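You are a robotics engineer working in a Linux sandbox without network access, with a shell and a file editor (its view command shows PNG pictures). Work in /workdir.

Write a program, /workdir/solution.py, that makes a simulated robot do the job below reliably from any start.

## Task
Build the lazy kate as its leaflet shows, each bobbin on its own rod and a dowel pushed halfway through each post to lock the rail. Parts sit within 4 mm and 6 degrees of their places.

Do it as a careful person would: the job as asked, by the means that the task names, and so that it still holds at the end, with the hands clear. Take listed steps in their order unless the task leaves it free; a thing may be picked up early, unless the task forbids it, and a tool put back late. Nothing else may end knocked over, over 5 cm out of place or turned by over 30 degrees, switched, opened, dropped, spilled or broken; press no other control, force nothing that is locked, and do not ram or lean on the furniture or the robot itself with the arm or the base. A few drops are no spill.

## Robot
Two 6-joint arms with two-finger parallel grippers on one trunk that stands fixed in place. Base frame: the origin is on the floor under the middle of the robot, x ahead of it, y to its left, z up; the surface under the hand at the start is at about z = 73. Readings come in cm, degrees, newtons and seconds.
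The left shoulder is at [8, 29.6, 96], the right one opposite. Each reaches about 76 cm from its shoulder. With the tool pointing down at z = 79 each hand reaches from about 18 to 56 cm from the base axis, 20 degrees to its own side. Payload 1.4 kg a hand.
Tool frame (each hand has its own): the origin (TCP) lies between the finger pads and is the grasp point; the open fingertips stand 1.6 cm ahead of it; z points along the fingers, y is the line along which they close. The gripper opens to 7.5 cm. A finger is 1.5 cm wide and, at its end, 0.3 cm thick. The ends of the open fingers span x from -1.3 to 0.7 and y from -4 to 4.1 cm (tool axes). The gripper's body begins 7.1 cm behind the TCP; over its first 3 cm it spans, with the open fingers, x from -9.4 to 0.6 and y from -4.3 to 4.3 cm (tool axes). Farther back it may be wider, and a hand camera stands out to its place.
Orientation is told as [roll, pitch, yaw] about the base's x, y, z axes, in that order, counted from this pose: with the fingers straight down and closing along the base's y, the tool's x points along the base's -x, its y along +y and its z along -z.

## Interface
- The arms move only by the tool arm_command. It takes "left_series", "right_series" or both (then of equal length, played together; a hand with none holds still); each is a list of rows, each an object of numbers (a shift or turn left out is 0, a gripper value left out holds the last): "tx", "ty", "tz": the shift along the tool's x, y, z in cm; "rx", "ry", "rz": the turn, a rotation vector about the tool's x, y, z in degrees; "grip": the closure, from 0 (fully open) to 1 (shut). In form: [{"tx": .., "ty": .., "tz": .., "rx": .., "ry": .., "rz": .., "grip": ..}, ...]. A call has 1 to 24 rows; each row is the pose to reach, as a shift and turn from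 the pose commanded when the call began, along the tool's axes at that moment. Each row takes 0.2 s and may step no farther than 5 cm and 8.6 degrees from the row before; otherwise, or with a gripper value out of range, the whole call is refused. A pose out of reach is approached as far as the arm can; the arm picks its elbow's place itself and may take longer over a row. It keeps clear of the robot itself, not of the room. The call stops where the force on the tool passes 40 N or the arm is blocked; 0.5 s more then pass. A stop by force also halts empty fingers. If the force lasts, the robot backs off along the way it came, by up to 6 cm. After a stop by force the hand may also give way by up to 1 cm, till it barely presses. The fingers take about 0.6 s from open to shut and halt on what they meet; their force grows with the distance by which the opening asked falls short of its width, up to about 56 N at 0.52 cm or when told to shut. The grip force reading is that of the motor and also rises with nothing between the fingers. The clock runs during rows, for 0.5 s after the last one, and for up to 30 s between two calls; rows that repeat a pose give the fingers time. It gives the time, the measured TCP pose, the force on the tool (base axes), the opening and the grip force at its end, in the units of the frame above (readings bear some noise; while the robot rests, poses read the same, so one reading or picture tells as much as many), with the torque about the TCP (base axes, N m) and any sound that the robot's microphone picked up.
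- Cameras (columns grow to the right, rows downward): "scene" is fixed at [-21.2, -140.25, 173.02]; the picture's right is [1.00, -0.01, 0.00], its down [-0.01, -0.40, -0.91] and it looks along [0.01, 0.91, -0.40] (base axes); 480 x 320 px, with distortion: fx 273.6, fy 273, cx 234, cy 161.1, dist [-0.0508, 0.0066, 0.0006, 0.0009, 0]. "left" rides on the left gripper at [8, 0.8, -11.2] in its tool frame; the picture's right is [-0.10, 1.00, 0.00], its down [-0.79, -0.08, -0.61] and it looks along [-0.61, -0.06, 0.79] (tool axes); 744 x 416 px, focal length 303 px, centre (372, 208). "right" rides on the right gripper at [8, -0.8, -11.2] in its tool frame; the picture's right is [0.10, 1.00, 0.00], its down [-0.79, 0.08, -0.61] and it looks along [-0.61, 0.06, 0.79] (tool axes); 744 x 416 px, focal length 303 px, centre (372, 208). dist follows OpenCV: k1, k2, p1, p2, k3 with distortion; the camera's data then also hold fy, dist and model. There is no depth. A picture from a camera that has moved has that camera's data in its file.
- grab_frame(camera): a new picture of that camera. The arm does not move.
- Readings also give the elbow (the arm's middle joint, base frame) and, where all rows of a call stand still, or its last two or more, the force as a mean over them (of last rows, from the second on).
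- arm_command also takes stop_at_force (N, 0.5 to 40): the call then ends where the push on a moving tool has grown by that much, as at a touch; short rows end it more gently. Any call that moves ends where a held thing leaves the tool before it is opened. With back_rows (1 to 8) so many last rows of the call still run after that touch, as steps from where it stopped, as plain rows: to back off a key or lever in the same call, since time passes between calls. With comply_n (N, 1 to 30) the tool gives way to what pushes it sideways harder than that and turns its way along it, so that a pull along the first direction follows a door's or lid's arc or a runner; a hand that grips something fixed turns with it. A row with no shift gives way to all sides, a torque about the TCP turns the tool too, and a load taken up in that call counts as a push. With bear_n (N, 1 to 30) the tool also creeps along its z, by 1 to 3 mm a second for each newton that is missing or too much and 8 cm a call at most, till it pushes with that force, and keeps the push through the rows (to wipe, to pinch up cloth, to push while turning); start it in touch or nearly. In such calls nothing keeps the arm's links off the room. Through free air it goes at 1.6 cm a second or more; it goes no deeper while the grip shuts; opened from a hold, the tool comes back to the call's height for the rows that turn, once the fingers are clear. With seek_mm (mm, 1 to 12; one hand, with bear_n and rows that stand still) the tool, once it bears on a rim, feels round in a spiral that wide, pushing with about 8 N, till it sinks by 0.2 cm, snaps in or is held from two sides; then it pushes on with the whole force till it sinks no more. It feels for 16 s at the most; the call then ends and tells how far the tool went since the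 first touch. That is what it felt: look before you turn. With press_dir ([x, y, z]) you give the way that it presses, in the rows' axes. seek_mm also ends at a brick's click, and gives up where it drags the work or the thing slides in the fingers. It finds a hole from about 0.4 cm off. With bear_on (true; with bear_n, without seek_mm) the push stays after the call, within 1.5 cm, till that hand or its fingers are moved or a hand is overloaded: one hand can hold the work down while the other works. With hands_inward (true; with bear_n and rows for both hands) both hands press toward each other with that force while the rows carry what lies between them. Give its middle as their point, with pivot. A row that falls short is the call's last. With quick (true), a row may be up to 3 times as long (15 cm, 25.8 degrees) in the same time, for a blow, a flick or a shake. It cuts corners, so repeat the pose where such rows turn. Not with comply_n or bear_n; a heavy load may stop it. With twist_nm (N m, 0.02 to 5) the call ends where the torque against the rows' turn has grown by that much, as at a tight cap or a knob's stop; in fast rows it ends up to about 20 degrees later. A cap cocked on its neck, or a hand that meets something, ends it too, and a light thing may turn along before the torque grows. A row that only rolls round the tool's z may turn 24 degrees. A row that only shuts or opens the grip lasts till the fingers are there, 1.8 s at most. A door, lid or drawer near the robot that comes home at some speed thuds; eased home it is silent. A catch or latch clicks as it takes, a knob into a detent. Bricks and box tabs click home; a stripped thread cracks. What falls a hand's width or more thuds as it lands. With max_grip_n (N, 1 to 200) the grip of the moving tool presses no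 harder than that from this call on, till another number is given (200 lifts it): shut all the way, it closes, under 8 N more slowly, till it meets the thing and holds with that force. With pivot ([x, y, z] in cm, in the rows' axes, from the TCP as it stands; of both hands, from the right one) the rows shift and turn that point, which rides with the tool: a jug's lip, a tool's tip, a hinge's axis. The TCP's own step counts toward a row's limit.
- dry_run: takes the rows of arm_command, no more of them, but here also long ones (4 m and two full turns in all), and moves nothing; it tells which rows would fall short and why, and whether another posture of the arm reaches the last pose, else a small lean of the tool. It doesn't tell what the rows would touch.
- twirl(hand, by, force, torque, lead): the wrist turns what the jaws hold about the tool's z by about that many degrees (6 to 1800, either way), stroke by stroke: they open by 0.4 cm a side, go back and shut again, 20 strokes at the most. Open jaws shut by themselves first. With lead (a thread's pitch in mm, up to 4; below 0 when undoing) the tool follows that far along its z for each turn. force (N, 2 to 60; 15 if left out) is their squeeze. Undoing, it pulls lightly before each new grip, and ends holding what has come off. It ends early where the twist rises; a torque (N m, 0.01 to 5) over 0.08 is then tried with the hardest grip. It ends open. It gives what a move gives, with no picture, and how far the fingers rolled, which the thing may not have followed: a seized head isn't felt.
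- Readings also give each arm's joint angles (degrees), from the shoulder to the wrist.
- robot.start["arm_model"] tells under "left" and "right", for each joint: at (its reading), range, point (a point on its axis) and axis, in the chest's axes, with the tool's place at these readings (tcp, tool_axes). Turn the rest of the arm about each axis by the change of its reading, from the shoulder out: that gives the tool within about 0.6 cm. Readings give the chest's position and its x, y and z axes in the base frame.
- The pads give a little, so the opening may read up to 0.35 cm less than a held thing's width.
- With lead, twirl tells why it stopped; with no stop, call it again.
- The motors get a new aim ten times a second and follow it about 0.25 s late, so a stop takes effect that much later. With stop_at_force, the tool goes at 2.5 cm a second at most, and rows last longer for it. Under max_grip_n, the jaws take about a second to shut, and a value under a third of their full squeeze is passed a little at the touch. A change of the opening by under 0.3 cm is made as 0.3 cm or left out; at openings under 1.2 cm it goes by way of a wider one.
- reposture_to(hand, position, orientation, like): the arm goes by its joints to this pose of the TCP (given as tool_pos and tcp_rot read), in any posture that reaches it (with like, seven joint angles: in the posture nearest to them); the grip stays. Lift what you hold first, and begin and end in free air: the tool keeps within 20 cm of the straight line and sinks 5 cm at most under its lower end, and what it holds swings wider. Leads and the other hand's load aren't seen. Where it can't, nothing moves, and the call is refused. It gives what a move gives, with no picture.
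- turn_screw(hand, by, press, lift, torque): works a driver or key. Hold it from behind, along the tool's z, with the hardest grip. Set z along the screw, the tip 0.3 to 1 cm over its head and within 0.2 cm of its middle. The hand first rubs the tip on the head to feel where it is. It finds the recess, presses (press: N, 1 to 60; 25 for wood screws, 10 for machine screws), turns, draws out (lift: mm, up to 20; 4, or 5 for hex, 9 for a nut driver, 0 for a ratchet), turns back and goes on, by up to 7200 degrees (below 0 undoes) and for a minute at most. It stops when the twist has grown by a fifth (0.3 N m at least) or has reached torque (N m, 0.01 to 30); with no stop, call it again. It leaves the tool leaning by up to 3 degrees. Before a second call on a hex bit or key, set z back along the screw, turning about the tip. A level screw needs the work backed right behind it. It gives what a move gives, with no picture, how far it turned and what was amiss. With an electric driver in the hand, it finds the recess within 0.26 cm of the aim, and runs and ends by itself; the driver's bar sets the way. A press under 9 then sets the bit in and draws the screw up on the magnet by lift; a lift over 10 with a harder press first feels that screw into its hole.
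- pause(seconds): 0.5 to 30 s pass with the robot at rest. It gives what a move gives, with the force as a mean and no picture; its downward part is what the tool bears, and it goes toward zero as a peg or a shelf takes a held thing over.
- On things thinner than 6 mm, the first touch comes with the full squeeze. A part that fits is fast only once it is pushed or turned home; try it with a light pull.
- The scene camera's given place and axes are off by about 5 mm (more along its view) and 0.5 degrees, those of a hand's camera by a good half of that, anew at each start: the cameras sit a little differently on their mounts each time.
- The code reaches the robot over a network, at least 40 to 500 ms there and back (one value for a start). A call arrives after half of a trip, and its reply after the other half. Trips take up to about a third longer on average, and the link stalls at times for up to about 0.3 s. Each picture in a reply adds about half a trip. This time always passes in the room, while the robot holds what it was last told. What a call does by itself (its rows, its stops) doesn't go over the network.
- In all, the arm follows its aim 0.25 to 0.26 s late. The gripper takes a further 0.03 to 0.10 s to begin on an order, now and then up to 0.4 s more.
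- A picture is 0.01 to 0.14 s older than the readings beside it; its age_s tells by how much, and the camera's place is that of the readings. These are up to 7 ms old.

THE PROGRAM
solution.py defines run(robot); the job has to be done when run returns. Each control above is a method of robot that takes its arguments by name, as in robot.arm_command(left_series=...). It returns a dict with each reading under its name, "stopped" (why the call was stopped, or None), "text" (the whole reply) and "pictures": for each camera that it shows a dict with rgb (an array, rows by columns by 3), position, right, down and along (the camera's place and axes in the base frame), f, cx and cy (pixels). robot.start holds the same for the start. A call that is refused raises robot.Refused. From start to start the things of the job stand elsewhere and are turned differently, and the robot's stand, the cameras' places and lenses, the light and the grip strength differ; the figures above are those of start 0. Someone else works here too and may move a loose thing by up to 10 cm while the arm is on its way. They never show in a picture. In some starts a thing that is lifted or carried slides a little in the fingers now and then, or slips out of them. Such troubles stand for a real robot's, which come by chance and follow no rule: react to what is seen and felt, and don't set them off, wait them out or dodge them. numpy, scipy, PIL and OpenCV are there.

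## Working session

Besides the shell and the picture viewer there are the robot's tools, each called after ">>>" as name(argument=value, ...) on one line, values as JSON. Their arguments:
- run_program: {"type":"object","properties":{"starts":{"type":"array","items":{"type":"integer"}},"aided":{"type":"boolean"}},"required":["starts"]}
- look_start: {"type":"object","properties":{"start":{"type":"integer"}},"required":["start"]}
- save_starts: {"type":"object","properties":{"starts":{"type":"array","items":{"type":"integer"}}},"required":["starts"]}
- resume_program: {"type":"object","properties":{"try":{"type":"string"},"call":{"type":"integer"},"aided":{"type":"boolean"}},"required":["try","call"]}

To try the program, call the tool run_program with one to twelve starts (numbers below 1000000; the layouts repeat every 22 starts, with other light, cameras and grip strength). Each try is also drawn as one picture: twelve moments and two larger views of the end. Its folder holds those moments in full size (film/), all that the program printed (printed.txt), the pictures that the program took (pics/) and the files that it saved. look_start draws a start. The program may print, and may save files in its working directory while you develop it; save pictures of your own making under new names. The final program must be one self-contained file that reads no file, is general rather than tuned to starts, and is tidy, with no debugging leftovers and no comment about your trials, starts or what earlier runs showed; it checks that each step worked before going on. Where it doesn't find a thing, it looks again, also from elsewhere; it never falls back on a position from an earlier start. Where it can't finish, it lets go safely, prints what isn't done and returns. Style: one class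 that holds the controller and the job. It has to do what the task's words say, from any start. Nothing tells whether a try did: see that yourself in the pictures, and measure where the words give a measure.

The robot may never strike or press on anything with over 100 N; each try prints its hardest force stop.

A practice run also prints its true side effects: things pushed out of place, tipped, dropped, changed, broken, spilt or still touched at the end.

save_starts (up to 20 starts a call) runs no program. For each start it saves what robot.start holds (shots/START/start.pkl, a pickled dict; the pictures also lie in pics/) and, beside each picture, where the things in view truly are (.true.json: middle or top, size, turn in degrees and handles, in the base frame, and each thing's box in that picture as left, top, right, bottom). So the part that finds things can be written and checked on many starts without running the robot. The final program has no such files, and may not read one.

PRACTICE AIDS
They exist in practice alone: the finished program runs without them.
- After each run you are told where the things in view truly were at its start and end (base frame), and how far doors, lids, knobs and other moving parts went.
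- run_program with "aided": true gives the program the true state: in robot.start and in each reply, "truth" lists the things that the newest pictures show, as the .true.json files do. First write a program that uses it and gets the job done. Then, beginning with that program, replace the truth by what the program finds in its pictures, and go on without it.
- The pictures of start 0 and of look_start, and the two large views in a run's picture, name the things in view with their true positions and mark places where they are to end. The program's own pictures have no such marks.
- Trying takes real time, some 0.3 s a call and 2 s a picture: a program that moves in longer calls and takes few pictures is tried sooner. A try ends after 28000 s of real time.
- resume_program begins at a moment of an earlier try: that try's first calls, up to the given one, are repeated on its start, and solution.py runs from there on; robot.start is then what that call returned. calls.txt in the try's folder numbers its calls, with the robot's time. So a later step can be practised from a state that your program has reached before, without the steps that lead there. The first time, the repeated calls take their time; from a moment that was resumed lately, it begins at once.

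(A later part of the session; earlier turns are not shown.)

```bash
cd /workdir && awk '/STEP rail/{f=1} f' runs/024_start7/notes.txt | grep -E "STEP|PLAN|CONFIRM|TROUBLE|SLID|ERR|OFF|SURVEY|STOP|bear|grip|GRIP" | cut -c1-220 | head -90
```

```text
[441] STEP rail ck_441.pkl t=820.5 cpu=84
[443] SURVEY 2 [0.08 0.09 0.  ] est [  1.19 -12.85   8.8 ] true [  1.2 -12.8   8.8] tilt 0
[444] PLAN rail left 8.0 grip [0.   0.5  1.47] toolz [ 0.   -0.5  -0.87] drop 0.0 stop None
[446] t=830.8 left n=1 {'max_grip_n': 200} tool=[-16.49  13.74  20.85] F=[1.6, 0.6, 0.7] gap=4.8 
[453] t=840.9 left n=1 {'max_grip_n': 200} tool=[-14.03   0.46   2.2 ] F=[-0.5, -0.4, -0.7] gap=2.96 
[455] PLAN rail left 3.6 grip [0.   0.63 1.3 ] toolz [-0.01 -0.49 -0.87] drop 0.0 stop None
[459] OFF height=6.31 aside=0.03 angle=0.25 rise=0.01 est [ 1.19  0.01 20.51] true [ 1.2  0.  20.5] tilt 1 | host est [  1.2  -12.82   8.8 ] true [  1.2 -12.8   8.8] tilt 0 doubt [0.08 0.09 0.  ]
[462] OFF height=4.85 aside=0.10 angle=1.10 rise=0.06 est [ 1.09  0.01 19.04] true [ 1.1  0.  19. ] tilt 0 | host est [  1.2  -12.82   8.79] true [  1.2 -12.8   8.8] tilt 0 doubt [0.08 0.09 0.  ]
[465] OFF height=4.04 aside=0.03 angle=0.30 rise=0.05 est [ 1.15 -0.03 18.23] true [ 1.1  0.  18.2] tilt 1 | host est [  1.21 -12.82   8.79] true [  1.2 -12.8   8.8] tilt 0 doubt [0.08 0.09 0.  ]
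[465] ERR [-0.    0.03  0.  ]
[468] OFF height=2.40 aside=0.11 angle=0.73 rise=0.04 est [ 1.2  -0.04 16.6 ] true [ 1.2  0.  16.6] tilt 1 | host est [  1.32 -12.84   8.8 ] true [  1.2 -12.8   8.8] tilt 0 doubt [0.08 0.09 0.  ]
[471] OFF height=0.13 aside=0.08 angle=0.66 rise=0.08 est [ 1.38 -0.1  14.32] true [ 1.4 -0.1 14.3] tilt 1 | host est [  1.37 -12.85   8.79] true [  1.4 -12.8   8.8] tilt 1 doubt [0.08 0.09 0.  ]
[472] t=873.7 left n=1 {'max_grip_n': 200} tool=[ 1.45  0.45 14.93] F=[-1.8, 0.6, -1.5] gap=3.74 
[475] CONFIRM rail True height=-0.38 aside=0.09 angle=1.96 rise=0.43 est [ 1.31 -0.04 13.8 ] true [ 1.3  0.  13.8] tilt 2 axial 0.01
[475] STEP dowel ck_475.pkl t=876.2 cpu=91
[477] SURVEY 2 [-0.   -0.01 -0.02] est [  1.23 -12.82   8.79] true [  1.2 -12.8   8.8] tilt 0
[477] PLAN dowel right 8.0 grip [0.82 0.   3.98] toolz [ 0.42  0.   -0.91] drop 2.3 stop None
[478] t=880.5 right n=1 {'max_grip_n': 200} tool=[-15.6  -11.05  30.22] F=[-2.0, -3.1, -1.7] gap=2.54 
[484] t=889.7 right n=1 {'max_grip_n': 200} tool=[-13.25 -23.9    2.36] F=[1.1, -0.4, 1.3] gap=0.55 
[486] PLAN dowel right 3.6 grip [ 0.84 -0.01  3.98] toolz [ 0.41  0.01 -0.91] drop 2.3 stop None
[489] OFF height=6.39 aside=0.47 angle=1.38 rise=0.00 est [ -5.15 -13.11  15.43] true [ -5.3 -13.1  15.5] tilt 30 | host est [  1.24 -12.67   8.8 ] true [  1.2 -12.8   8.8] tilt 0 doubt [0.   0.04 0.  ]
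[492] OFF height=5.84 aside=0.38 angle=0.85 rise=0.00 est [ -4.58 -12.42  15.36] true [ -4.7 -12.4  15.4] tilt 31 | host est [  1.26 -12.78   8.79] true [  1.2 -12.8   8.8] tilt 0 doubt [-0.    0.04 -0.  ]
[495] OFF height=4.56 aside=0.11 angle=0.55 rise=0.00 est [ -3.28 -12.7   15.33] true [ -3.3 -12.7  15.4] tilt 30 | host est [  1.27 -12.77   8.78] true [  1.2 -12.8   8.8] tilt 0 doubt [-0.    0.04 -0.  ]
[495] ERR [ 0.   -0.06  0.13]
[498] OFF height=4.50 aside=0.10 angle=0.49 rise=0.00 est [ -3.2  -12.82  15.17] true [ -3.3 -12.8  15.2] tilt 30 | host est [  1.28 -12.75   8.77] true [  1.2 -12.8   8.8] tilt 0 doubt [-0.    0.04 -0.  ]
[498] ERR [0.   0.1  0.02]
[502] OFF height=2.76 aside=0.13 angle=0.07 rise=0.00 est [ -1.56 -12.75  15.31] true [ -1.6 -12.8  15.3] tilt 31 | host est [  1.21 -12.66   8.79] true [  1.2 -12.8   8.8] tilt 0 doubt [0.   0.03 0.  ]
[505] OFF height=2.67 aside=0.06 angle=0.14 rise=0.00 est [ -1.4  -12.74  15.32] true [ -1.4 -12.8  15.3] tilt 30 | host est [  1.25 -12.74   8.78] true [  1.2 -12.8   8.8] tilt 0 doubt [-0.    0.01 -0.03]
[508] OFF height=2.41 aside=0.09 angle=0.34 rise=0.00 est [ -1.16 -12.59  15.23] true [ -1.2 -12.6  15.2] tilt 30 | host est [  1.24 -12.7    8.79] true [  1.2 -12.7   8.8] tilt 1 doubt [-0.    0.02 -0.01]
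[509] t=931.4 right n=1 {'max_grip_n': 200} tool=[ -1.86 -12.78  15.91] F=[0.6, -0.1, 1.2] gap=1.36 
[512] CONFIRM dowel True height=2.54 aside=0.28 angle=0.61 rise=0.00 est [ -1.32 -12.69  15.03] true [ -1.3 -12.7  15.1] tilt 33 axial 0.07
[512] PLAN dowel left 7.6 grip [0.26 0.96 6.59] toolz [ 0.71 -0.61 -0.36] drop 0.0 stop None
[514] t=939.9 left n=1 {'max_grip_n': 200} tool=[ 1.4   2.81 19.18] F=[4.2, -1.1, 0.6] gap=2.46 
[518] PLAN dowel right 7.6 grip [ 0.96 -0.26  6.59] toolz [ 0.72  0.36 -0.59] drop 0.0 stop None
[521] t=959.5 right n=1 {'max_grip_n': 200} tool=[ -8.48 -15.34  18.83] F=[1.7, -0.3, -1.3] gap=2.46 
[526] t=965.6 right n=1 {'max_grip_n': 200} tool=[ -4.9  -13.08  15.68] F=[0.7, -1.9, -0.3] gap=0.55 
[527] PLAN dowel right 4.5 grip [ 0.88 -0.24  6.59] toolz [ 0.72  0.36 -0.59] drop 0.0 stop None
[531] OFF height=2.80 aside=0.19 angle=1.14 rise=0.00 est [ -1.54 -12.61  15.19] true [ -1.4 -12.7  15.3] tilt 32 | host est [  1.25 -12.77   8.8 ] true [  1.2 -12.8   8.8] tilt 0 doubt [-0.    0.   -0.03]
[534] OFF height=0.70 aside=0.11 angle=0.84 rise=0.00 est [  1.12 -12.74  15.3 ] true [  1.3 -12.8  15.3] tilt 32 | host est [  1.58 -12.82   8.79] true [  1.5 -12.9   8.8] tilt 2 doubt [-0.    0.   -0.03]
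[537] OFF height=0.47 aside=0.10 angle=0.23 rise=0.00 est [  0.83 -12.76  15.21] true [  1.  -12.9  15.3] tilt 32 | host est [  1.27 -12.8    8.79] true [  1.2 -12.8   8.8] tilt 0 doubt [-0.    0.   -0.03]
[540] OFF height=0.18 aside=0.08 angle=0.65 rise=0.00 est [  1.14 -12.72  15.27] true [  1.2 -12.8  15.3] tilt 32 | host est [  1.29 -12.8    8.79] true [  1.3 -12.8   8.8] tilt 0 doubt [-0.    0.   -0.03]
[541] t=991.7 right n=1 {'max_grip_n': 200} tool=[ -2.34 -13.18  16.15] F=[-0.7, -1.1, -0.1] gap=1.36 
[546] CONFIRM dowel True height=0.05 aside=0.13 angle=1.23 rise=0.00 est [  1.18 -12.75  15.16] true [  1.2 -12.8  15.2] tilt 26 axial 0.01
[546] STEP dowel ck_546.pkl t=998.7 cpu=99
[548] SURVEY 2 [-0.    0.12 -0.  ] est [ 1.22 12.78  8.8 ] true [ 8.8 12.2  1.2] tilt 90
[550] SURVEY 3 [-0.    0.12 -0.  ] est [ 1.22 12.78  8.8 ] true [ 8.8 12.2  1.2] tilt 90
[552] PLAN dowel right 8.2 grip [0.82 0.   3.98] toolz [ 0.42  0.   -0.91] drop 2.0 stop None
[554] t=1013.8 right n=1 {'max_grip_n': 200} tool=[-15.75 -30.28   7.32] F=[2.1, -0.5, -0.7] gap=2.46 
[559] t=1020.1 right n=1 {'max_grip_n': 200} tool=[-13.18 -29.94   2.42] F=[-1.0, 0.3, 2.1] gap=0.55 
[561] PLAN dowel right 3.7 grip [ 0.96 -0.03  3.81] toolz [ 0.41  0.   -0.91] drop 2.3 stop None
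[566] OFF height=6.38 aside=0.65 angle=1.26 rise=0.00 est [-5.16 12.55 15.91] true [-5.1 12.6 15.9] tilt 39 | host est [ 1.22 12.78  8.8 ] true [ 8.8 12.2  1.2] tilt 90 doubt [-0.    0.12 -0.  ]
[569] OFF height=5.81 aside=0.22 angle=0.56 rise=0.00 est [-4.6  12.99 15.23] true [-4.6 13.  15.2] tilt 40 | host est [ 1.22 12.78  8.8 ] true [ 8.8 12.2  1.2] tilt 90 doubt [-0.    0.12 -0.  ]
[572] OFF height=4.42 aside=0.13 angle=0.17 rise=0.00 est [-3.21 12.65 15.28] true [-3.2 12.7 15.3] tilt 40 | host est [ 1.22 12.78  8.8 ] true [ 8.8 12.2  1.2] tilt 90 doubt [-0.    0.12 -0.  ]
[572] ERR [-0.    0.02 -0.13]
[575] OFF height=4.34 aside=0.11 angle=0.27 rise=0.00 est [-3.13 12.87 15.36] true [-3.1 12.9 15.4] tilt 40 | host est [ 1.22 12.78  8.8 ] true [ 8.8 12.2  1.2] tilt 90 doubt [-0.    0.12 -0.  ]
[575] ERR [ 0.   -0.07  0.09]
[579] OFF height=2.87 aside=0.18 angle=0.03 rise=0.00 est [-1.66 12.77 15.49] true [-1.7 12.8 15.5] tilt 40 | host est [ 1.22 12.78  8.8 ] true [ 8.8 12.2  1.2] tilt 90 doubt [-0.    0.12 -0.  ]
[582] OFF height=2.87 aside=0.06 angle=0.20 rise=0.00 est [-1.66 12.75 15.25] true [-1.7 12.8 15.2] tilt 40 | host est [ 1.22 12.78  8.8 ] true [ 8.8 12.2  1.2] tilt 90 doubt [-0.    0.12 -0.  ]
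[585] OFF height=2.32 aside=0.22 angle=0.22 rise=0.00 est [-1.1  12.74 15.08] true [-1.1 12.8 15.1] tilt 40 | host est [ 1.22 12.78  8.8 ] true [ 8.8 12.2  1.2] tilt 90 doubt [-0.    0.12 -0.  ]
[586] t=1071.7 right n=1 {'max_grip_n': 200} tool=[-1.69 12.4  15.84] F=[0.7, 1.7, 0.2] gap=1.36 
[597] CONFIRM dowel False height=2.32 aside=0.22 angle=0.22 rise=0.00 est [-1.1  12.74 15.08] true [-2.  21.3  0.4] tilt 7 axial 0.04
[607] SURVEY 2 [-0.    0.12 -0.  ] est [ 1.22 12.78  8.8 ] true [ 8.8 12.2  1.2] tilt 90
[609] SURVEY 3 [-0.    0.12 -0.  ] est [ 1.22 12.78  8.8 ] true [ 8.8 12.2  1.2] tilt 90
[610] PLAN dowel left 6.8 grip [ 1.15 -0.   -0.  ] toolz [ 0.47 -0.3  -0.83] drop 0.0 stop None
[616] t=1126.3 left n=1 {'max_grip_n': 200} tool=[-4.43 22.89  1.76] F=[-2.5, 0.2, 2.4] gap=0.55 
[618] PLAN dowel left 4.7 grip [ 1.39 -0.    0.29] toolz [ 0.48 -0.31 -0.82] drop 0.0 stop None
[623] OFF height=6.26 aside=0.22 angle=0.33 rise=0.00 est [-5.05 12.74 15.52] true [-5.  12.7 15.5] tilt 19 | host est [ 1.22 12.78  8.8 ] true [ 8.8 12.2  1.2] tilt 90 doubt [-0.    0.12 -0.  ]
[626] OFF height=5.92 aside=0.21 angle=0.64 rise=0.00 est [-4.7  12.69 15.11] true [-4.7 12.7 15.1] tilt 19 | host est [ 1.22 12.78  8.8 ] true [ 8.8 12.2  1.2] tilt 90 doubt [-0.    0.12 -0.  ]
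[629] OFF height=4.39 aside=0.08 angle=0.32 rise=0.00 est [-3.18 12.85 15.32] true [-3.1 12.9 15.3] tilt 19 | host est [ 1.22 12.78  8.8 ] true [ 8.8 12.2  1.2] tilt 90 doubt [-0.    0.12 -0.  ]
[629] ERR [ 0.   -0.03  0.05]
[633] OFF height=2.89 aside=0.03 angle=0.29 rise=0.00 est [-1.68 12.75 15.27] true [-1.7 12.8 15.3] tilt 19 | host est [ 1.22 12.78  8.8 ] true [ 8.8 12.2  1.2] tilt 90 doubt [-0.    0.12 -0.  ]
[636] OFF height=2.82 aside=0.02 angle=0.44 rise=0.00 est [-1.61 12.75 15.29] true [-1.6 12.8 15.3] tilt 19 | host est [ 1.22 12.78  8.8 ] true [ 8.8 12.2  1.2] tilt 90 doubt [-0.    0.12 -0.  ]
[639] OFF height=-0.06 aside=0.07 angle=0.39 rise=0.00 est [ 1.28 12.76 15.38] true [ 1.3 12.8 15.4] tilt 19 | host est [ 1.22 12.78  8.8 ] true [ 8.8 12.2  1.2] tilt 90 doubt [-0.    0.12 -0.  ]
[640] t=1175.4 left n=1 {'max_grip_n': 200} tool=[-1.7  13.12 16.7 ] F=[0.7, -0.2, -0.1] gap=1.36 
[643] CONFIRM dowel True height=-0.10 aside=0.95 angle=1.01 rise=0.00 est [ 1.32 12.88 14.36] true [ 1.3 12.9 14.3] tilt 25 axial 0.03
[643] PLAN dowel left 6.8 grip [0.96 0.26 6.59] toolz [ 0.71 -0.19 -0.68] drop 0.0 stop None
[645] t=1182.6 left n=1 {'max_grip_n': 200} tool=[-6.09 14.4  19.06] F=[1.6, 0.0, -0.9] gap=2.46 
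[648] PLAN dowel right 6.2 grip [ 0.81 -0.81  6.4 ] toolz [ 0.59  0.57 -0.57] drop 0.0 stop None
[650] t=1195.3 right n=1 {'max_grip_n': 200} tool=[-5.18  8.85 17.75] F=[-0.5, -1.4, -0.6] gap=2.46 
[655] t=1201.5 right n=1 {'max_grip_n': 200} tool=[-1.9  12.3  15.02] F=[1.6, 2.0, 1.0] gap=0.55 
[656] PLAN dowel right 3.9 grip [ 0.69 -0.69  6.44] toolz [ 0.59  0.57 -0.58] drop 0.0 stop None
[660] OFF height=0.19 aside=0.44 angle=1.02 rise=0.00 est [ 1.03 12.73 14.86] true [ 1.1 12.8 14.9] tilt 23 | host est [ 1.22 12.78  8.8 ] true [ 8.8 12.2  1.2] tilt 90 doubt [-0.    0.12 -0.  ]
[663] OFF height=-0.01 aside=0.12 angle=0.25 rise=0.00 est [ 1.22 12.73 15.43] true [ 1.3 12.7 15.5] tilt 23 | host est [ 1.22 12.78  8.8 ] true [ 8.8 12.2  1.2] tilt 90 doubt [-0.    0.12 -0.  ]
[664] t=1216.4 right n=1 {'max_grip_n': 200} tool=[-1.86 12.02 16.1 ] F=[1.8, 1.0, 0.1] gap=1.36 
[669] CONFIRM dowel True height=-0.06 aside=1.05 angle=6.62 rise=0.00 est [ 1.28 13.04 14.3 ] true [ 1.3 13.1 14.3] tilt 92 axial 0.02
[669] PLAN dowel right 6.6 grip [ 0.55 -0.32  6.24] toolz [ 0.75  0.27 -0.61] drop 0.0 stop None
[671] t=1228.7 right n=1 {'max_grip_n': 200} tool=[-5.94 11.37 18.4 ] F=[0.9, -0.1, 0.0] gap=2.46 
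[676] t=1235.0 right n=1 {'max_grip_n': 200} tool=[-1.74 13.06 14.72] F=[-2.8, -2.9, 1.0] gap=0.55 
[677] PLAN dowel right 3.2 grip [ 0.47 -0.27  6.19] toolz [ 0.75  0.27 -0.61] drop 0.0 stop None
[681] OFF height=-0.13 aside=0.27 angle=0.73 rise=0.00 est [ 1.35 12.86 15.05] true [ 1.4 12.8 15. ] tilt 87 | host est [ 1.22 12.78  8.8 ] true [ 8.8 12.2  1.2] tilt 90 doubt [-0.    0.12 -0.  ]
```

```bash
cd /workdir && awk '/STEP red/{f=1} /STEP dowel/{f=0} f' runs/024_start7/notes.txt | grep -vE "held " | cut -c1-200 | head -120
```

```text
[346] STEP red bobbin ck_346.pkl t=622.9 cpu=64
[347] anchor left 0.98 109 [-0.05 -0.    0.    0.02 -0.04  0.04]
[348] anchor right 0.98 131 [ 0.02  0.    0.01 -0.01 -0.01  0.04]
[348] sight rod True 0.46 61 [-0.16  0.42  0.   -3.26 -1.24  0.  ] scan
[348] SURVEY 2 [-0.04  0.03  0.  ] est [1.04 7.42 8.  ] true [1.4 7.1 8. ] tilt 2
[348] route left 0 0.0 2
[349] t=632.0 left n=24  tool=[-6.47  9.46 17.9 ] F=[-4.1, 0.2, 0.0] gap=6.08 
[350] t=633.4 left n=3  tool=[-6.33 10.19 17.42] F=[-2.9, 1.4, 0.2] gap=6.08 
[351] anchor left 0.97 148 [ 0.03  0.01 -0.09  0.09  0.01  0.04]
[351] sight rod False 0.27 124 [-0.16  0.43  0.   -3.21 -1.21 -0.  ] 
[351] SURVEY 3 [-0.04  0.03  0.  ] est [1.04 7.42 8.  ] true [1.4 7.1 8. ] tilt 2
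[352] anchor left 0.95 148 [ 0.01 -0.02 -0.04  0.05  0.01  0.  ]
[352] PLAN red bobbin right 9.2 grip [0.   0.   9.75] toolz [ 0.79 -0.21 -0.57] drop 1.0 stop None
[352] route right 0 4.1 3
[353] t=640.3 right n=23  tool=[ -0.97 -37.88  12.93] F=[2.8, 0.2, -1.0] gap=6.32 
[354] t=641.9 right n=1 {'max_grip_n': 200} tool=[ -0.94 -37.96  12.96] F=[1.3, -0.2, 0.9] gap=7.33 
[355] anchor right 0.23 30 [ 0.02  0.03  0.    0.1  -0.06  0.06]
[355] sight red bobbin False 0.13 97 [ 0.44  0.5   0.11 -0.47  0.94 -0.07] scan
[355] sight peg False 0.22 37 [ 0.13 -0.02 -0.03  0.6   0.1   0.01] 
[355] route right 0 0.0 2
[356] t=644.9 right n=7  tool=[-14.86 -36.24  17.57] F=[0.3, -0.6, -1.9] gap=7.33 
[357] anchor right 0.94 127 [ 0.    0.07 -0.1  -0.02 -0.04 -0.3 ]
[357] detect red bobbin 0.88 128 34.3 True [  5.49 -34.81   5.06] [-0.17 -0.58  0.99]
[357] detect red bobbin 0.91 128 39.1 True [  5.74 -34.82   4.97] [-0.17 -0.74  3.71]
[357] detect red bobbin 0.93 128 41.0 True [  5.68 -34.82   5.  ] [-0.12 -0.8  -0.  ]
[357] detect red bobbin 0.91 129 38.4 True [  5.79 -34.83   4.96] [-0.13 -0.78  3.42]
[357] detect red bobbin 0.27 94 -32.1 True [  9.28 -35.26   2.86] [-0.05 -0.48 32.59]
[357] detect red bobbin 0.27 94 -31.9 True [  9.21 -35.25   2.89] [-0.04 -0.33 31.83]
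[357] detect red bobbin 0.3 105 -32.6 True [  7.73 -34.66   2.92] [ -0.04   1.08 -18.02]
[357] detect red bobbin 0.3 105 -32.1 True [  7.83 -34.47   2.86] [ -0.17   0.7  -23.58]
[357] detect peg 1.0 7 2.7 False [ 10.09 -32.57   2.35] [ 0.04  0.01 -0.  ]
[357] route right 0 0.0 2
[358] t=648.4 right n=7  tool=[ -1.28 -35.4   18.54] F=[-5.0, -0.2, -1.4] gap=7.33 
[359] anchor right 1.0 91 [ 0.02  0.01 -0.04 -0.04 -0.1  -0.01]
[359] detect red bobbin 0.88 172 47.6 True [  5.74 -34.81   5.02] [ 0.07  0.1  -1.86]
[359] detect red bobbin 0.88 172 47.6 True [  5.75 -34.81   5.01] [0.07 0.11 0.35]
[359] detect red bobbin 0.88 172 47.6 True [  5.75 -34.81   5.01] [ 0.07  0.11 -0.82]
[359] detect red bobbin 0.88 172 47.6 True [  5.75 -34.81   5.01] [ 0.07  0.1  -0.33]
[359] detect red bobbin 0.21 141 -55.7 False [  8.37 -34.99   2.86] [  0.04   0.07 -14.15]
[359] detect red bobbin 0.26 155 -53.2 False [  8.11 -34.36   2.89] [-0.01 -0.11 10.93]
[359] detect red bobbin 0.25 155 -56.1 False [  8.12 -34.35   2.89] [ 0.07 -0.74 10.87]
[359] detect red bobbin 0.26 156 -53.7 False [  8.12 -34.35   2.88] [-0.02 -0.05 10.92]
[359] route right 0 0.0 2
[360] t=652.0 right n=8  tool=[ 11.96 -37.65  13.91] F=[1.3, 0.0, 0.0] gap=7.33 
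[361] anchor right 0.79 121 [ 0.03  0.1   0.04 -0.06 -0.13  0.07]
[361] detect peg 0.94 17 4.9 False [ 10.24 -32.56   2.37] [-0.11  0.6   0.01]
[361] detect peg 0.75 4 0.6 False [  8.64 -34.51   1.1 ] [ 0.02 -0.02  1.3 ]
[361] detect peg 0.57 14 -0.7 False [  9.85 -32.65   1.19] [  0.12  -0.17 -10.41]
[361] detect peg 0.5 10 -1.3 True [  8.67 -36.2    2.36] [0.09 0.18 0.  ]
[361] detect peg 0.04 25 -14.0 True [ 24.14 -19.92   2.35] [ 0. -0. -0.]
[361] detect peg 0.0 0 -5.0 False [ 25.97 -15.64   2.32] [ 3.25 -0.79 26.66]
[361] detect peg 0.0 0 -5.3 False [ 29.34 -12.09   0.92] [ 2.95 -1.89 28.53]
[361] detect peg 0.0 0 -3.4 False [ 29.01 -12.42   0.96] [-2.09 -0.9  15.32]
[361] route right 0 0.0 2
[362] t=657.8 right n=20  tool=[ 12.48 -45.74  13.85] F=[-5.6, 0.7, -0.9] gap=7.33 
[363] anchor right 1.0 27 [ 0.01 -0.05  0.04 -0.06 -0.07  0.  ]
[363] detect peg 0.0 0 -0.0 False [ 10.25 -32.57   2.35] [0. 0. 0.]
[363] detect peg 0.3 33 -9.9 True [  1.05 -61.53   0.17] [-0.03 -0.08 -0.71]
[363] detect peg 0.24 33 -12.8 True [  2.45 -61.74   0.12] [ 0.31 -0.59 -2.88]
[363] detect peg 0.23 35 -13.5 True [  2.12 -62.49   1.41] [ 0.15  0.32 -0.  ]
[363] detect peg 0.19 36 -15.6 False [  5.53 -62.15   1.42] [0.48 0.48 0.36]
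[363] route right 0 0.0 3
[364] t=664.3 right n=24  tool=[  8.02 -27.54  18.04] F=[4.6, 1.4, 0.4] gap=7.33 
[365] t=666.5 right n=7  tool=[  8.16 -22.62  16.38] F=[0.2, -1.0, 1.7] gap=7.33 
[366] anchor right 0.82 120 [-0.03  0.    0.01  0.2   0.04  0.05]
[366] detect peg 1.0 9 3.2 True [ 10.26 -32.65   2.35] [-0.01  0.26 -0.  ]
[366] detect peg 0.57 7 -0.2 True [ 11.36 -32.89   1.09] [ 0.   -0.01 -2.93]
[366] detect peg 0.31 16 -4.7 True [  9.13 -32.75   1.08] [-0.01 -0.04 -5.93]
[366] detect peg 1.0 9 3.1 True [ 10.25 -32.65   2.35] [ 0.   0.3 -0. ]
[366] detect peg 0.89 9 1.7 True [ 10.04 -33.07   2.35] [-0.26 -0.53 -0.  ]
[366] route left 0 0.0 2
[367] t=672.9 left n=23  tool=[-11.78  -2.38  18.38] F=[0.4, 0.0, 0.1] gap=6.08 
[368] anchor left 0.92 227 [-0.01 -0.01 -0.02  0.02  0.04 -0.04]
[368] detect peg 0.0 0 -0.0 False [ 10.25 -32.57   2.35] [0. 0. 0.]
[368] detect peg 0.17 6 -2.6 True [13.24 19.74  1.09] [ 0.    0.01 -0.7 ]
[368] detect peg 0.31 13 -4.3 True [11.49 19.77  1.01] [-0.09 -0.35  5.82]
[368] detect peg 0.36 14 -3.9 True [10.63 19.5   0.97] [-0.05 -0.36  2.  ]
[368] detect peg 0.77 13 2.1 True [ 8.06 18.42  1.12] [ 0.06 -0.07  1.15]
[368] detect peg 0.42 12 -2.2 True [13.44  9.2   1.09] [-0.01  0.02 -1.85]
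[368] detect peg 0.42 12 -2.2 True [13.38  9.18  1.1 ] [ 0.01 -0.02 -1.95]
[368] detect peg 0.38 16 -3.6 True [14.3   9.33  1.12] [-0.01  0.01 -3.33]
[368] route right 0 0.0 2
[369] t=679.8 right n=24  tool=[-11.16 -41.29  16.14] F=[2.0, -1.1, 0.1] gap=7.33 
[370] t=681.1 right n=2  tool=[-11.31 -41.28  16.26] F=[5.3, -2.0, 0.3] gap=7.33 
[371] anchor right 0.98 121 [ 0.16 -0.01 -0.14 -0.05 -0.14 -0.09]
[371] detect peg 0.0 0 -0.0 False [ 10.25 -32.57   2.35] [0. 0. 0.]
[371] route left 0 0.0 3
[372] t=685.4 left n=14  tool=[10.28  6.48 18.21] F=[-6.8, 1.3, -1.2] gap=6.08 
[373] anchor left 0.75 105 [-0.07  0.01  0.03  0.05 -0.12  0.03]
[373] detect peg 1.0 26 9.0 True [ 10.28 -32.67   2.3 ] [-0.52 -0.77 -0.02]
[373] detect peg 0.0 0 -0.0 True [-1.81 -4.86  3.49] [0. 0. 0.]
[373] detect peg 0.0 0 -0.0 True [-1.86 -4.94  3.49] [0. 0. 0.]
[373] detect peg 0.0 0 -0.0 True [-1.9  -4.71  3.49] [0. 0. 0.]
[373] detect peg 0.0 0 -0.0 True [-1.95 -4.78  3.49] [0. 0. 0.]
[373] detect peg 0.0 0 -0.0 True [-0.22  1.44  4.75] [0. 0. 0.]
[373] detect peg 0.33 9 -2.5 True [-12.76  -9.33   1.1 ] [0.06 0.04 1.17]
[373] detect peg 0.2 10 -4.2 True [-12.92  -9.65   1.13] [-0.12 -0.09 -2.59]
[373] route right 0 0.0 2
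[374] t=689.2 right n=10  tool=[  4.6  -23.14  15.18] F=[-5.9, -1.2, -0.5] gap=7.33 
[375] anchor right 0.95 140 [-0.04  0.1   0.02 -0.01  0.01  0.12]
[375] detect peg 1.0 34 12.3 True [ 10.25 -32.51   2.38] [-0.39 -0.75  0.01]
[375] detect peg 0.44 36 -5.7 True [ 10.89 -32.81   1.13] [-0.02 -0.05  0.39]
[375] detect peg 1.0 34 12.3 True [ 10.24 -32.5    2.39] [-0.4  -0.78  0.01]
[375] detect peg 0.44 36 -5.6 True [ 10.91 -32.78   1.12] [0.01 0.02 0.04]
[375] detect peg 0.37 35 -8.6 True [ 11.72 -33.15   2.43] [-0.41  0.12  0.04]
[375] route right 0 0.0 2
[376] t=694.8 right n=19  tool=[  9.93 -31.47  16.98] F=[6.0, 0.6, 0.3] gap=7.33 
[377] anchor right 0.96 113 [-0.11  0.1  -0.03 -0.04  0.01  0.05]
[377] detect peg 0.81 27 4.9 True [ 10.27 -32.44   2.35] [ 0.47  0.38 -0.  ]
[377] detect peg 0.53 34 -2.9 True [ 10.41 -33.28   1.16] [-0.31 -0.11  0.1 ]
[377] detect peg 0.48 31 -4.2 True [ 10.  -33.3   1.1] [-0.38 -0.02  3.61]
[377] detect peg 0.81 27 4.9 True [ 10.27 -32.44   2.35] [ 0.45  0.36 -0.  ]
[377] detect peg 0.0 0 -2.5 False [ 32.04 -12.81   0.99] [ 0.74 -1.5   6.71]
[377] detect peg 0.0 16 -9.6 True [ 33.1  -14.52   1.09] [0. 0. 0.]
[377] detect peg 0.0 20 -12.0 True [ 32.21 -16.33   2.35] [0. 0. 0.]
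[377] detect peg 0.0 21 -12.6 True [ 32.96 -15.38   2.35] [0. 0. 0.]
[377] PLAN red bobbin right 9.3 grip [0.   0.   9.75] toolz [ 0.82 -0.03 -0.58] drop 1.0 stop None
[377] route right 0 0.0 3
[378] t=701.5 right n=24  tool=[  1.54 -34.81  13.17] F=[3.3, 0.5, 0.8] gap=7.33 
[379] t=702.8 right n=2  tool=[  1.28 -34.77  12.91] F=[3.3, 0.4, -0.3] gap=7.33 
```

```bash
cd /workdir && awk '/STEP washer/{c++} c==1 || c==3' runs/024_start11/notes.txt | grep -E "STEP|PLAN|CONFIRM|TROUBLE|SLID|ERR|OFF|SURVEY|STOP|grip|GRIP|seated|sight washer|held" | cut -c1-220 | head -90
```

```text
[188] STEP washer ck_188.pkl t=293.4 cpu=33
[190] SURVEY 2 [-0.02  0.02  0.  ] est [ 1.43 -7.12  8.  ] true [ 1.5 -7.1  8. ] tilt 2
[190] PLAN washer left 6.3 grip [-0.42  0.    1.16] toolz [ 0.42  0.   -0.91] drop 6 stop None
[192] t=300.4 left n=1 {'max_grip_n': 200} tool=[-12.85  22.89   6.87] F=[1.7, 0.0, 0.2] gap=5.9 
[193] sight washer True 0.99 76 [ 0.02 -0.02 -0.05  0.05  0.42  0.01] 
[195] sight washer True 0.96 74 [ 0.04 -0.02 -0.04  0.18  0.59  0.  ] 
[197] t=306.7 left n=1 {'max_grip_n': 20} tool=[-10.14  23.05   1.91] F=[0.3, -0.2, 0.6] gap=4.11 
[199] held own washer True 0.9 60 [ 0.13  0.02 -0.04  0.31  0.21  0.03]
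[199] PLAN washer left 2.1 grip [-0.27 -0.02  1.15] toolz [ 0.41 -0.   -0.91] drop 5 stop None
[204] held own washer True 0.63 60 [-0.   -0.12 -0.07 -0.61 -0.09 -0.09]
[204] held witness washer None 1.0 14 [-0.02  0.02  0.05 -1.42  0.99  0.09]
[204] OFF height=15.86 aside=0.11 angle=0.28 rise=0.00 est [ 1.78 -7.23 18.46] true [ 1.8 -7.1 18.5] tilt 1 | host est [ 1.44 -7.13  7.96] true [ 1.5 -7.1  8. ] tilt 2 doubt [-0.02  0.02  0.  ]
[207] held own washer True 0.87 60 [-0.02 -0.03 -0.02 -0.22 -0.31 -0.11]
[207] held witness washer None 1.0 14 [-0.01  0.02  0.05 -1.24  0.79  0.16]
[207] OFF height=14.73 aside=0.11 angle=0.41 rise=0.00 est [ 1.57 -7.16 17.34] true [ 1.6 -7.1 17.4] tilt 1 | host est [ 1.45 -7.12  7.96] true [ 1.5 -7.1  8. ] tilt 2 doubt [-0.02  0.02  0.  ]
[210] held own washer True 0.85 60 [-0.01 -0.09 -0.01 -0.11 -0.01 -0.08]
[210] held witness washer None 0.54 13 [ 0.01 -0.06 -0.05 -0.16 -0.11 -0.02]
[210] OFF height=13.49 aside=0.05 angle=0.39 rise=0.00 est [ 1.63 -7.24 16.09] true [ 1.7 -7.1 16.1] tilt 1 | host est [ 1.43 -7.14  7.96] true [ 1.5 -7.1  8. ] tilt 2 doubt [-0.02  0.02  0.  ]
[210] ERR [-0.04  0.04  0.  ]
[213] held own washer True 0.8 54 [ 0.02 -0.05 -0.01 -0.27  0.    0.03]
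[213] held witness washer True 0.61 18 [-0.04  0.06  0.04 -0.48  0.66  0.03]
[213] OFF height=12.20 aside=0.08 angle=0.44 rise=0.00 est [ 1.72 -7.3  14.86] true [ 1.8 -7.1 14.9] tilt 1 | host est [ 1.43 -7.13  8.02] true [ 1.5 -7.1  8. ] tilt 2 doubt [-0.    0.04  0.  ]
[216] SLID [ 0.12  0.06 -0.09  0.01  0.65  0.29] 10 16
[216] held own washer True 0.84 43 [ 0.01  0.01  0.    0.05 -0.04  0.01]
[216] held witness washer None 0.58 12 [-0.04  0.02 -0.01 -0.09  0.2  -0.02]
[216] OFF height=5.35 aside=0.15 angle=0.48 rise=0.00 est [ 1.53 -7.    8.  ] true [ 1.5 -7.   8. ] tilt 1 | host est [ 1.45 -7.12  8.  ] true [ 1.5 -7.   8. ] tilt 2 doubt [-0.01  0.07  0.  ]
[217] t=340.1 left n=1 {'max_grip_n': 200} tool=[ 1.49 -6.82  8.64] F=[-3.2, 1.8, -0.2] gap=4.91 
[220] seated washer [(0.95, 76, -0.07), (0.92, 77, -0.06), (0.95, 75, -0.07)]
[220] CONFIRM washer True height=-0.07 aside=0.07 angle=1.42 rise=0.00 est [ 1.3  -7.03  2.58] true [ 1.3 -7.   2.6] tilt 0 axial 0.02
[253] STEP washer ck_253.pkl t=392.0 cpu=43
[255] SURVEY 2 [-0.02 -0.    0.  ] est [1.27 6.98 8.  ] true [1.3 7.  8. ] tilt 0
[255] PLAN washer left 6.4 grip [-0.22 -0.13  1.22] toolz [ 0.22  0.13 -0.97] drop 5 stop None
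[257] t=399.8 left n=1 {'max_grip_n': 200} tool=[-11.71  37.08   7.36] F=[-2.7, -1.6, 0.7] gap=5.93 
[258] sight washer True 0.96 79 [ 0.03  0.02 -0.05  0.25  0.7   0.  ] 
[260] sight washer True 0.99 78 [ 0.06  0.03 -0.05  0.33  0.69  0.01] 
[262] t=406.0 left n=1 {'max_grip_n': 20} tool=[-10.05  37.9    1.92] F=[0.4, 0.8, -0.9] gap=4.08 
[264] held own washer True 0.72 61 [ 0.14  0.06 -0.07  0.39 -0.06 -0.04]
[264] PLAN washer left 1.9 grip [-0.23 -0.12  1.16] toolz [ 0.22  0.13 -0.97] drop 5 stop None
[265] t=411.3 left n=23  tool=[-0.55 22.77 19.15] F=[-1.5, -0.3, -1.1] gap=2.6 STOP stopped in row 11 (left hand): the held thing left the tool; the commanded pose is now the measured one heard: thud | stopped in row 11 
[265] TROUBLE the washer slipped from the left hand
[271] SURVEY 2 [-0.02 -0.01  0.  ] est [1.29 7.   8.  ] true [1.3 7.  8. ] tilt 0
[271] PLAN washer right 4.8 grip [-1.19 -0.32  1.11] toolz [ 0.78  0.22 -0.59] drop None stop [[  0.   0.   1.]
[273] t=423.5 right n=1 {'max_grip_n': 200} tool=[  9.64 -17.02  19.47] F=[-0.1, 0.3, 0.0] gap=5.9 
[275] sight washer None 0.0 0 [ 0.64  0.29 -0.18 -0.   -0.01 -0.51] scan
[277] sight washer None 0.0 0 [ 1.43  0.67 -0.3  -0.11  1.39  8.95] scan
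[280] t=435.5 right n=1 {'max_grip_n': 20} tool=[ 0.49 -0.03  3.87] F=[-1.3, -2.0, 3.4] gap=3.9 
[282] held own washer True 1.0 35 [ 0.17  0.04  0.03  0.02 -0.07 -0.05]
[284] held own washer True 0.9 40 [ 0.03  0.13  0.04  0.44 -0.49  0.3 ]
[286] t=448.8 right n=1 {'max_grip_n': 200} tool=[-15.51  -0.64   1.56] F=[-1.3, -1.5, 2.6] gap=4.71 
[288] sight washer True 1.0 49 [ 0.23  0.13 -0.1  -0.41  0.43  0.  ] scan
[288] PLAN washer left 2.9 grip [0.   0.   1.75] toolz [-0.01 -0.01 -1.  ] drop 5 stop None
[291] t=462.6 left n=1 {'max_grip_n': 200} tool=[-14.92   0.33   7.29] F=[-1.8, 1.8, 0.7] gap=5.9 
[292] sight washer True 0.96 78 [ 0.04 -0.21  0.02  1.15 -0.32  0.01] scan
[294] sight washer True 0.95 78 [ 0.05 -0.24  0.02  1.42 -0.65 -0.04] 
[296] t=469.3 left n=1 {'max_grip_n': 20} tool=[-14.87  -0.16   1.76] F=[0.3, 0.4, 2.6] gap=4.11 
[298] held own washer True 0.88 64 [ 0.1   0.03 -0.13 -0.74  0.39  0.05]
[298] PLAN washer left 1.0 grip [0.04 0.03 1.84] toolz [ 0.01  0.02 -1.  ] drop 5 stop None
[302] held own washer True 0.81 53 [ 0.04  0.    0.03  0.12  0.11 -0.  ]
[302] held witness washer True 0.96 25 [0.   0.02 0.03 0.71 0.61 0.03]
[302] OFF height=15.99 aside=0.05 angle=0.65 rise=0.00 est [ 1.32  6.95 18.65] true [ 1.3  7.  18.6] tilt 1 | host est [1.29 7.   8.01] true [1.2 7.  8. ] tilt 0 doubt [-0.02 -0.01  0.  ]
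[305] held own washer True 0.83 54 [ 0.01 -0.04 -0.02  0.24  0.35 -0.02]
[305] held witness washer True 1.0 25 [-0.   -0.01 -0.05  0.36  0.28  0.  ]
[305] OFF height=14.76 aside=0.12 angle=0.57 rise=0.00 est [ 1.19  6.9  17.44] true [ 1.1  6.9 17.4] tilt 2 | host est [1.27 6.99 8.02] true [1.2 7.  8. ] tilt 0 doubt [-0.02 -0.01  0.  ]
[308] held own washer True 0.9 59 [-0.03  0.04  0.02  0.28  0.35 -0.07]
[308] held witness washer True 0.83 24 [0.01 0.   0.04 0.03 0.28 0.01]
[308] OFF height=13.57 aside=0.04 angle=0.44 rise=0.00 est [ 1.3   7.01 16.25] true [ 1.2  7.  16.2] tilt 2 | host est [1.26 6.99 8.04] true [1.2 7.  8. ] tilt 0 doubt [-0.02 -0.01  0.  ]
[308] ERR [ 0.03 -0.04  0.  ]
[311] held own washer True 0.89 55 [-0.04 -0.02 -0.07 -0.81  0.2  -0.02]
[311] held witness washer True 0.76 17 [ 0.01  0.01  0.04 -0.35  0.07  0.01]
[311] OFF height=12.20 aside=0.17 angle=0.28 rise=0.00 est [ 1.23  7.04 14.85] true [ 1.2  7.  14.8] tilt 2 | host est [1.29 7.04 8.  ] true [1.2 7.  8. ] tilt 0 doubt [0.02 0.04 0.  ]
[314] held own washer True 0.89 36 [-0.05 -0.01 -0.09 -1.03 -0.56  0.05]
[314] held witness washer None 0.57 14 [ 0.03  0.    0.05 -1.81 -0.19 -0.01]
[314] OFF height=5.22 aside=0.06 angle=0.55 rise=0.00 est [1.34 6.96 7.87] true [1.3 6.9 7.9] tilt 2 | host est [1.28 6.94 8.  ] true [1.2 6.9 8. ] tilt 0 doubt [0.04 0.09 0.  ]
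[315] t=498.7 left n=1 {'max_grip_n': 200} tool=[1.38 7.07 9.29] F=[-2.4, 1.3, -0.4] gap=4.89 
[318] seated washer [(0.98, 64, -0.06), (0.97, 64, -0.06), (0.98, 64, -0.05)]
[318] CONFIRM washer True height=-0.06 aside=0.08 angle=0.44 rise=0.00 est [1.33 6.96 2.59] true [1.3 6.9 2.6] tilt 0 axial 0.03
[318] STEP yellow bobbin ck_318.pkl t=501.0 cpu=54
[320] SURVEY 2 [0.06 0.29 0.  ] est [1.3  0.09 8.02] true [1.2 0.  8. ] tilt 0
[323] SURVEY 3 [-0.02 -0.    0.  ] est [ 1.27 -0.05  8.01] true [1.2 0.  8. ] tilt 0
[323] PLAN yellow bobbin left 9.8 grip [0.   0.   9.75] toolz [ 0.58  0.   -0.82] drop 0.1 stop None
[325] t=514.5 left n=1 {'max_grip_n': 200} tool=[ 7.79 -2.68 14.53] F=[-0.1, 0.8, 0.0] gap=7.31 
[330] t=520.4 left n=1 {'max_grip_n': 40} tool=[10.78 -2.44  9.58] F=[1.5, -0.9, 1.7] gap=5.51 
[332] SLID [-0.03  0.05 -0.28  0.34 -1.83 -0.29] 35 44
[332] held own yellow bobbin True 0.83 122 [ 0.06 -0.01 -0.13  0.18  1.15 -0.02]
[332] PLAN yellow bobbin left 4.9 grip [-0.1  -0.04  9.52] toolz [ 0.56 -0.03 -0.83] drop 0.1 stop None
[336] held own yellow bobbin True 0.84 156 [ 0.01  0.09  0.09 -0.58 -0.85  0.02]
[336] held witness yellow bobbin True 0.9 48 [ 0.07  0.01 -0.04  0.01  0.43  0.02]
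[336] OFF height=16.00 aside=0.08 angle=0.86 rise=0.00 est [ 1.27  0.   23.91] true [ 1.3 -0.1 23.8] tilt 0 | host est [ 1.25 -0.06  8.01] true [1.2 0.  8. ] tilt 0 doubt [-0.02 -0.    0.  ]
[339] held own yellow bobbin True 0.83 159 [-0.03  0.02 -0.02 -0.3  -0.22  0.03]
[339] held witness yellow bobbin True 0.82 57 [ 0.05  0.   -0.02  0.06  0.43  0.04]
```

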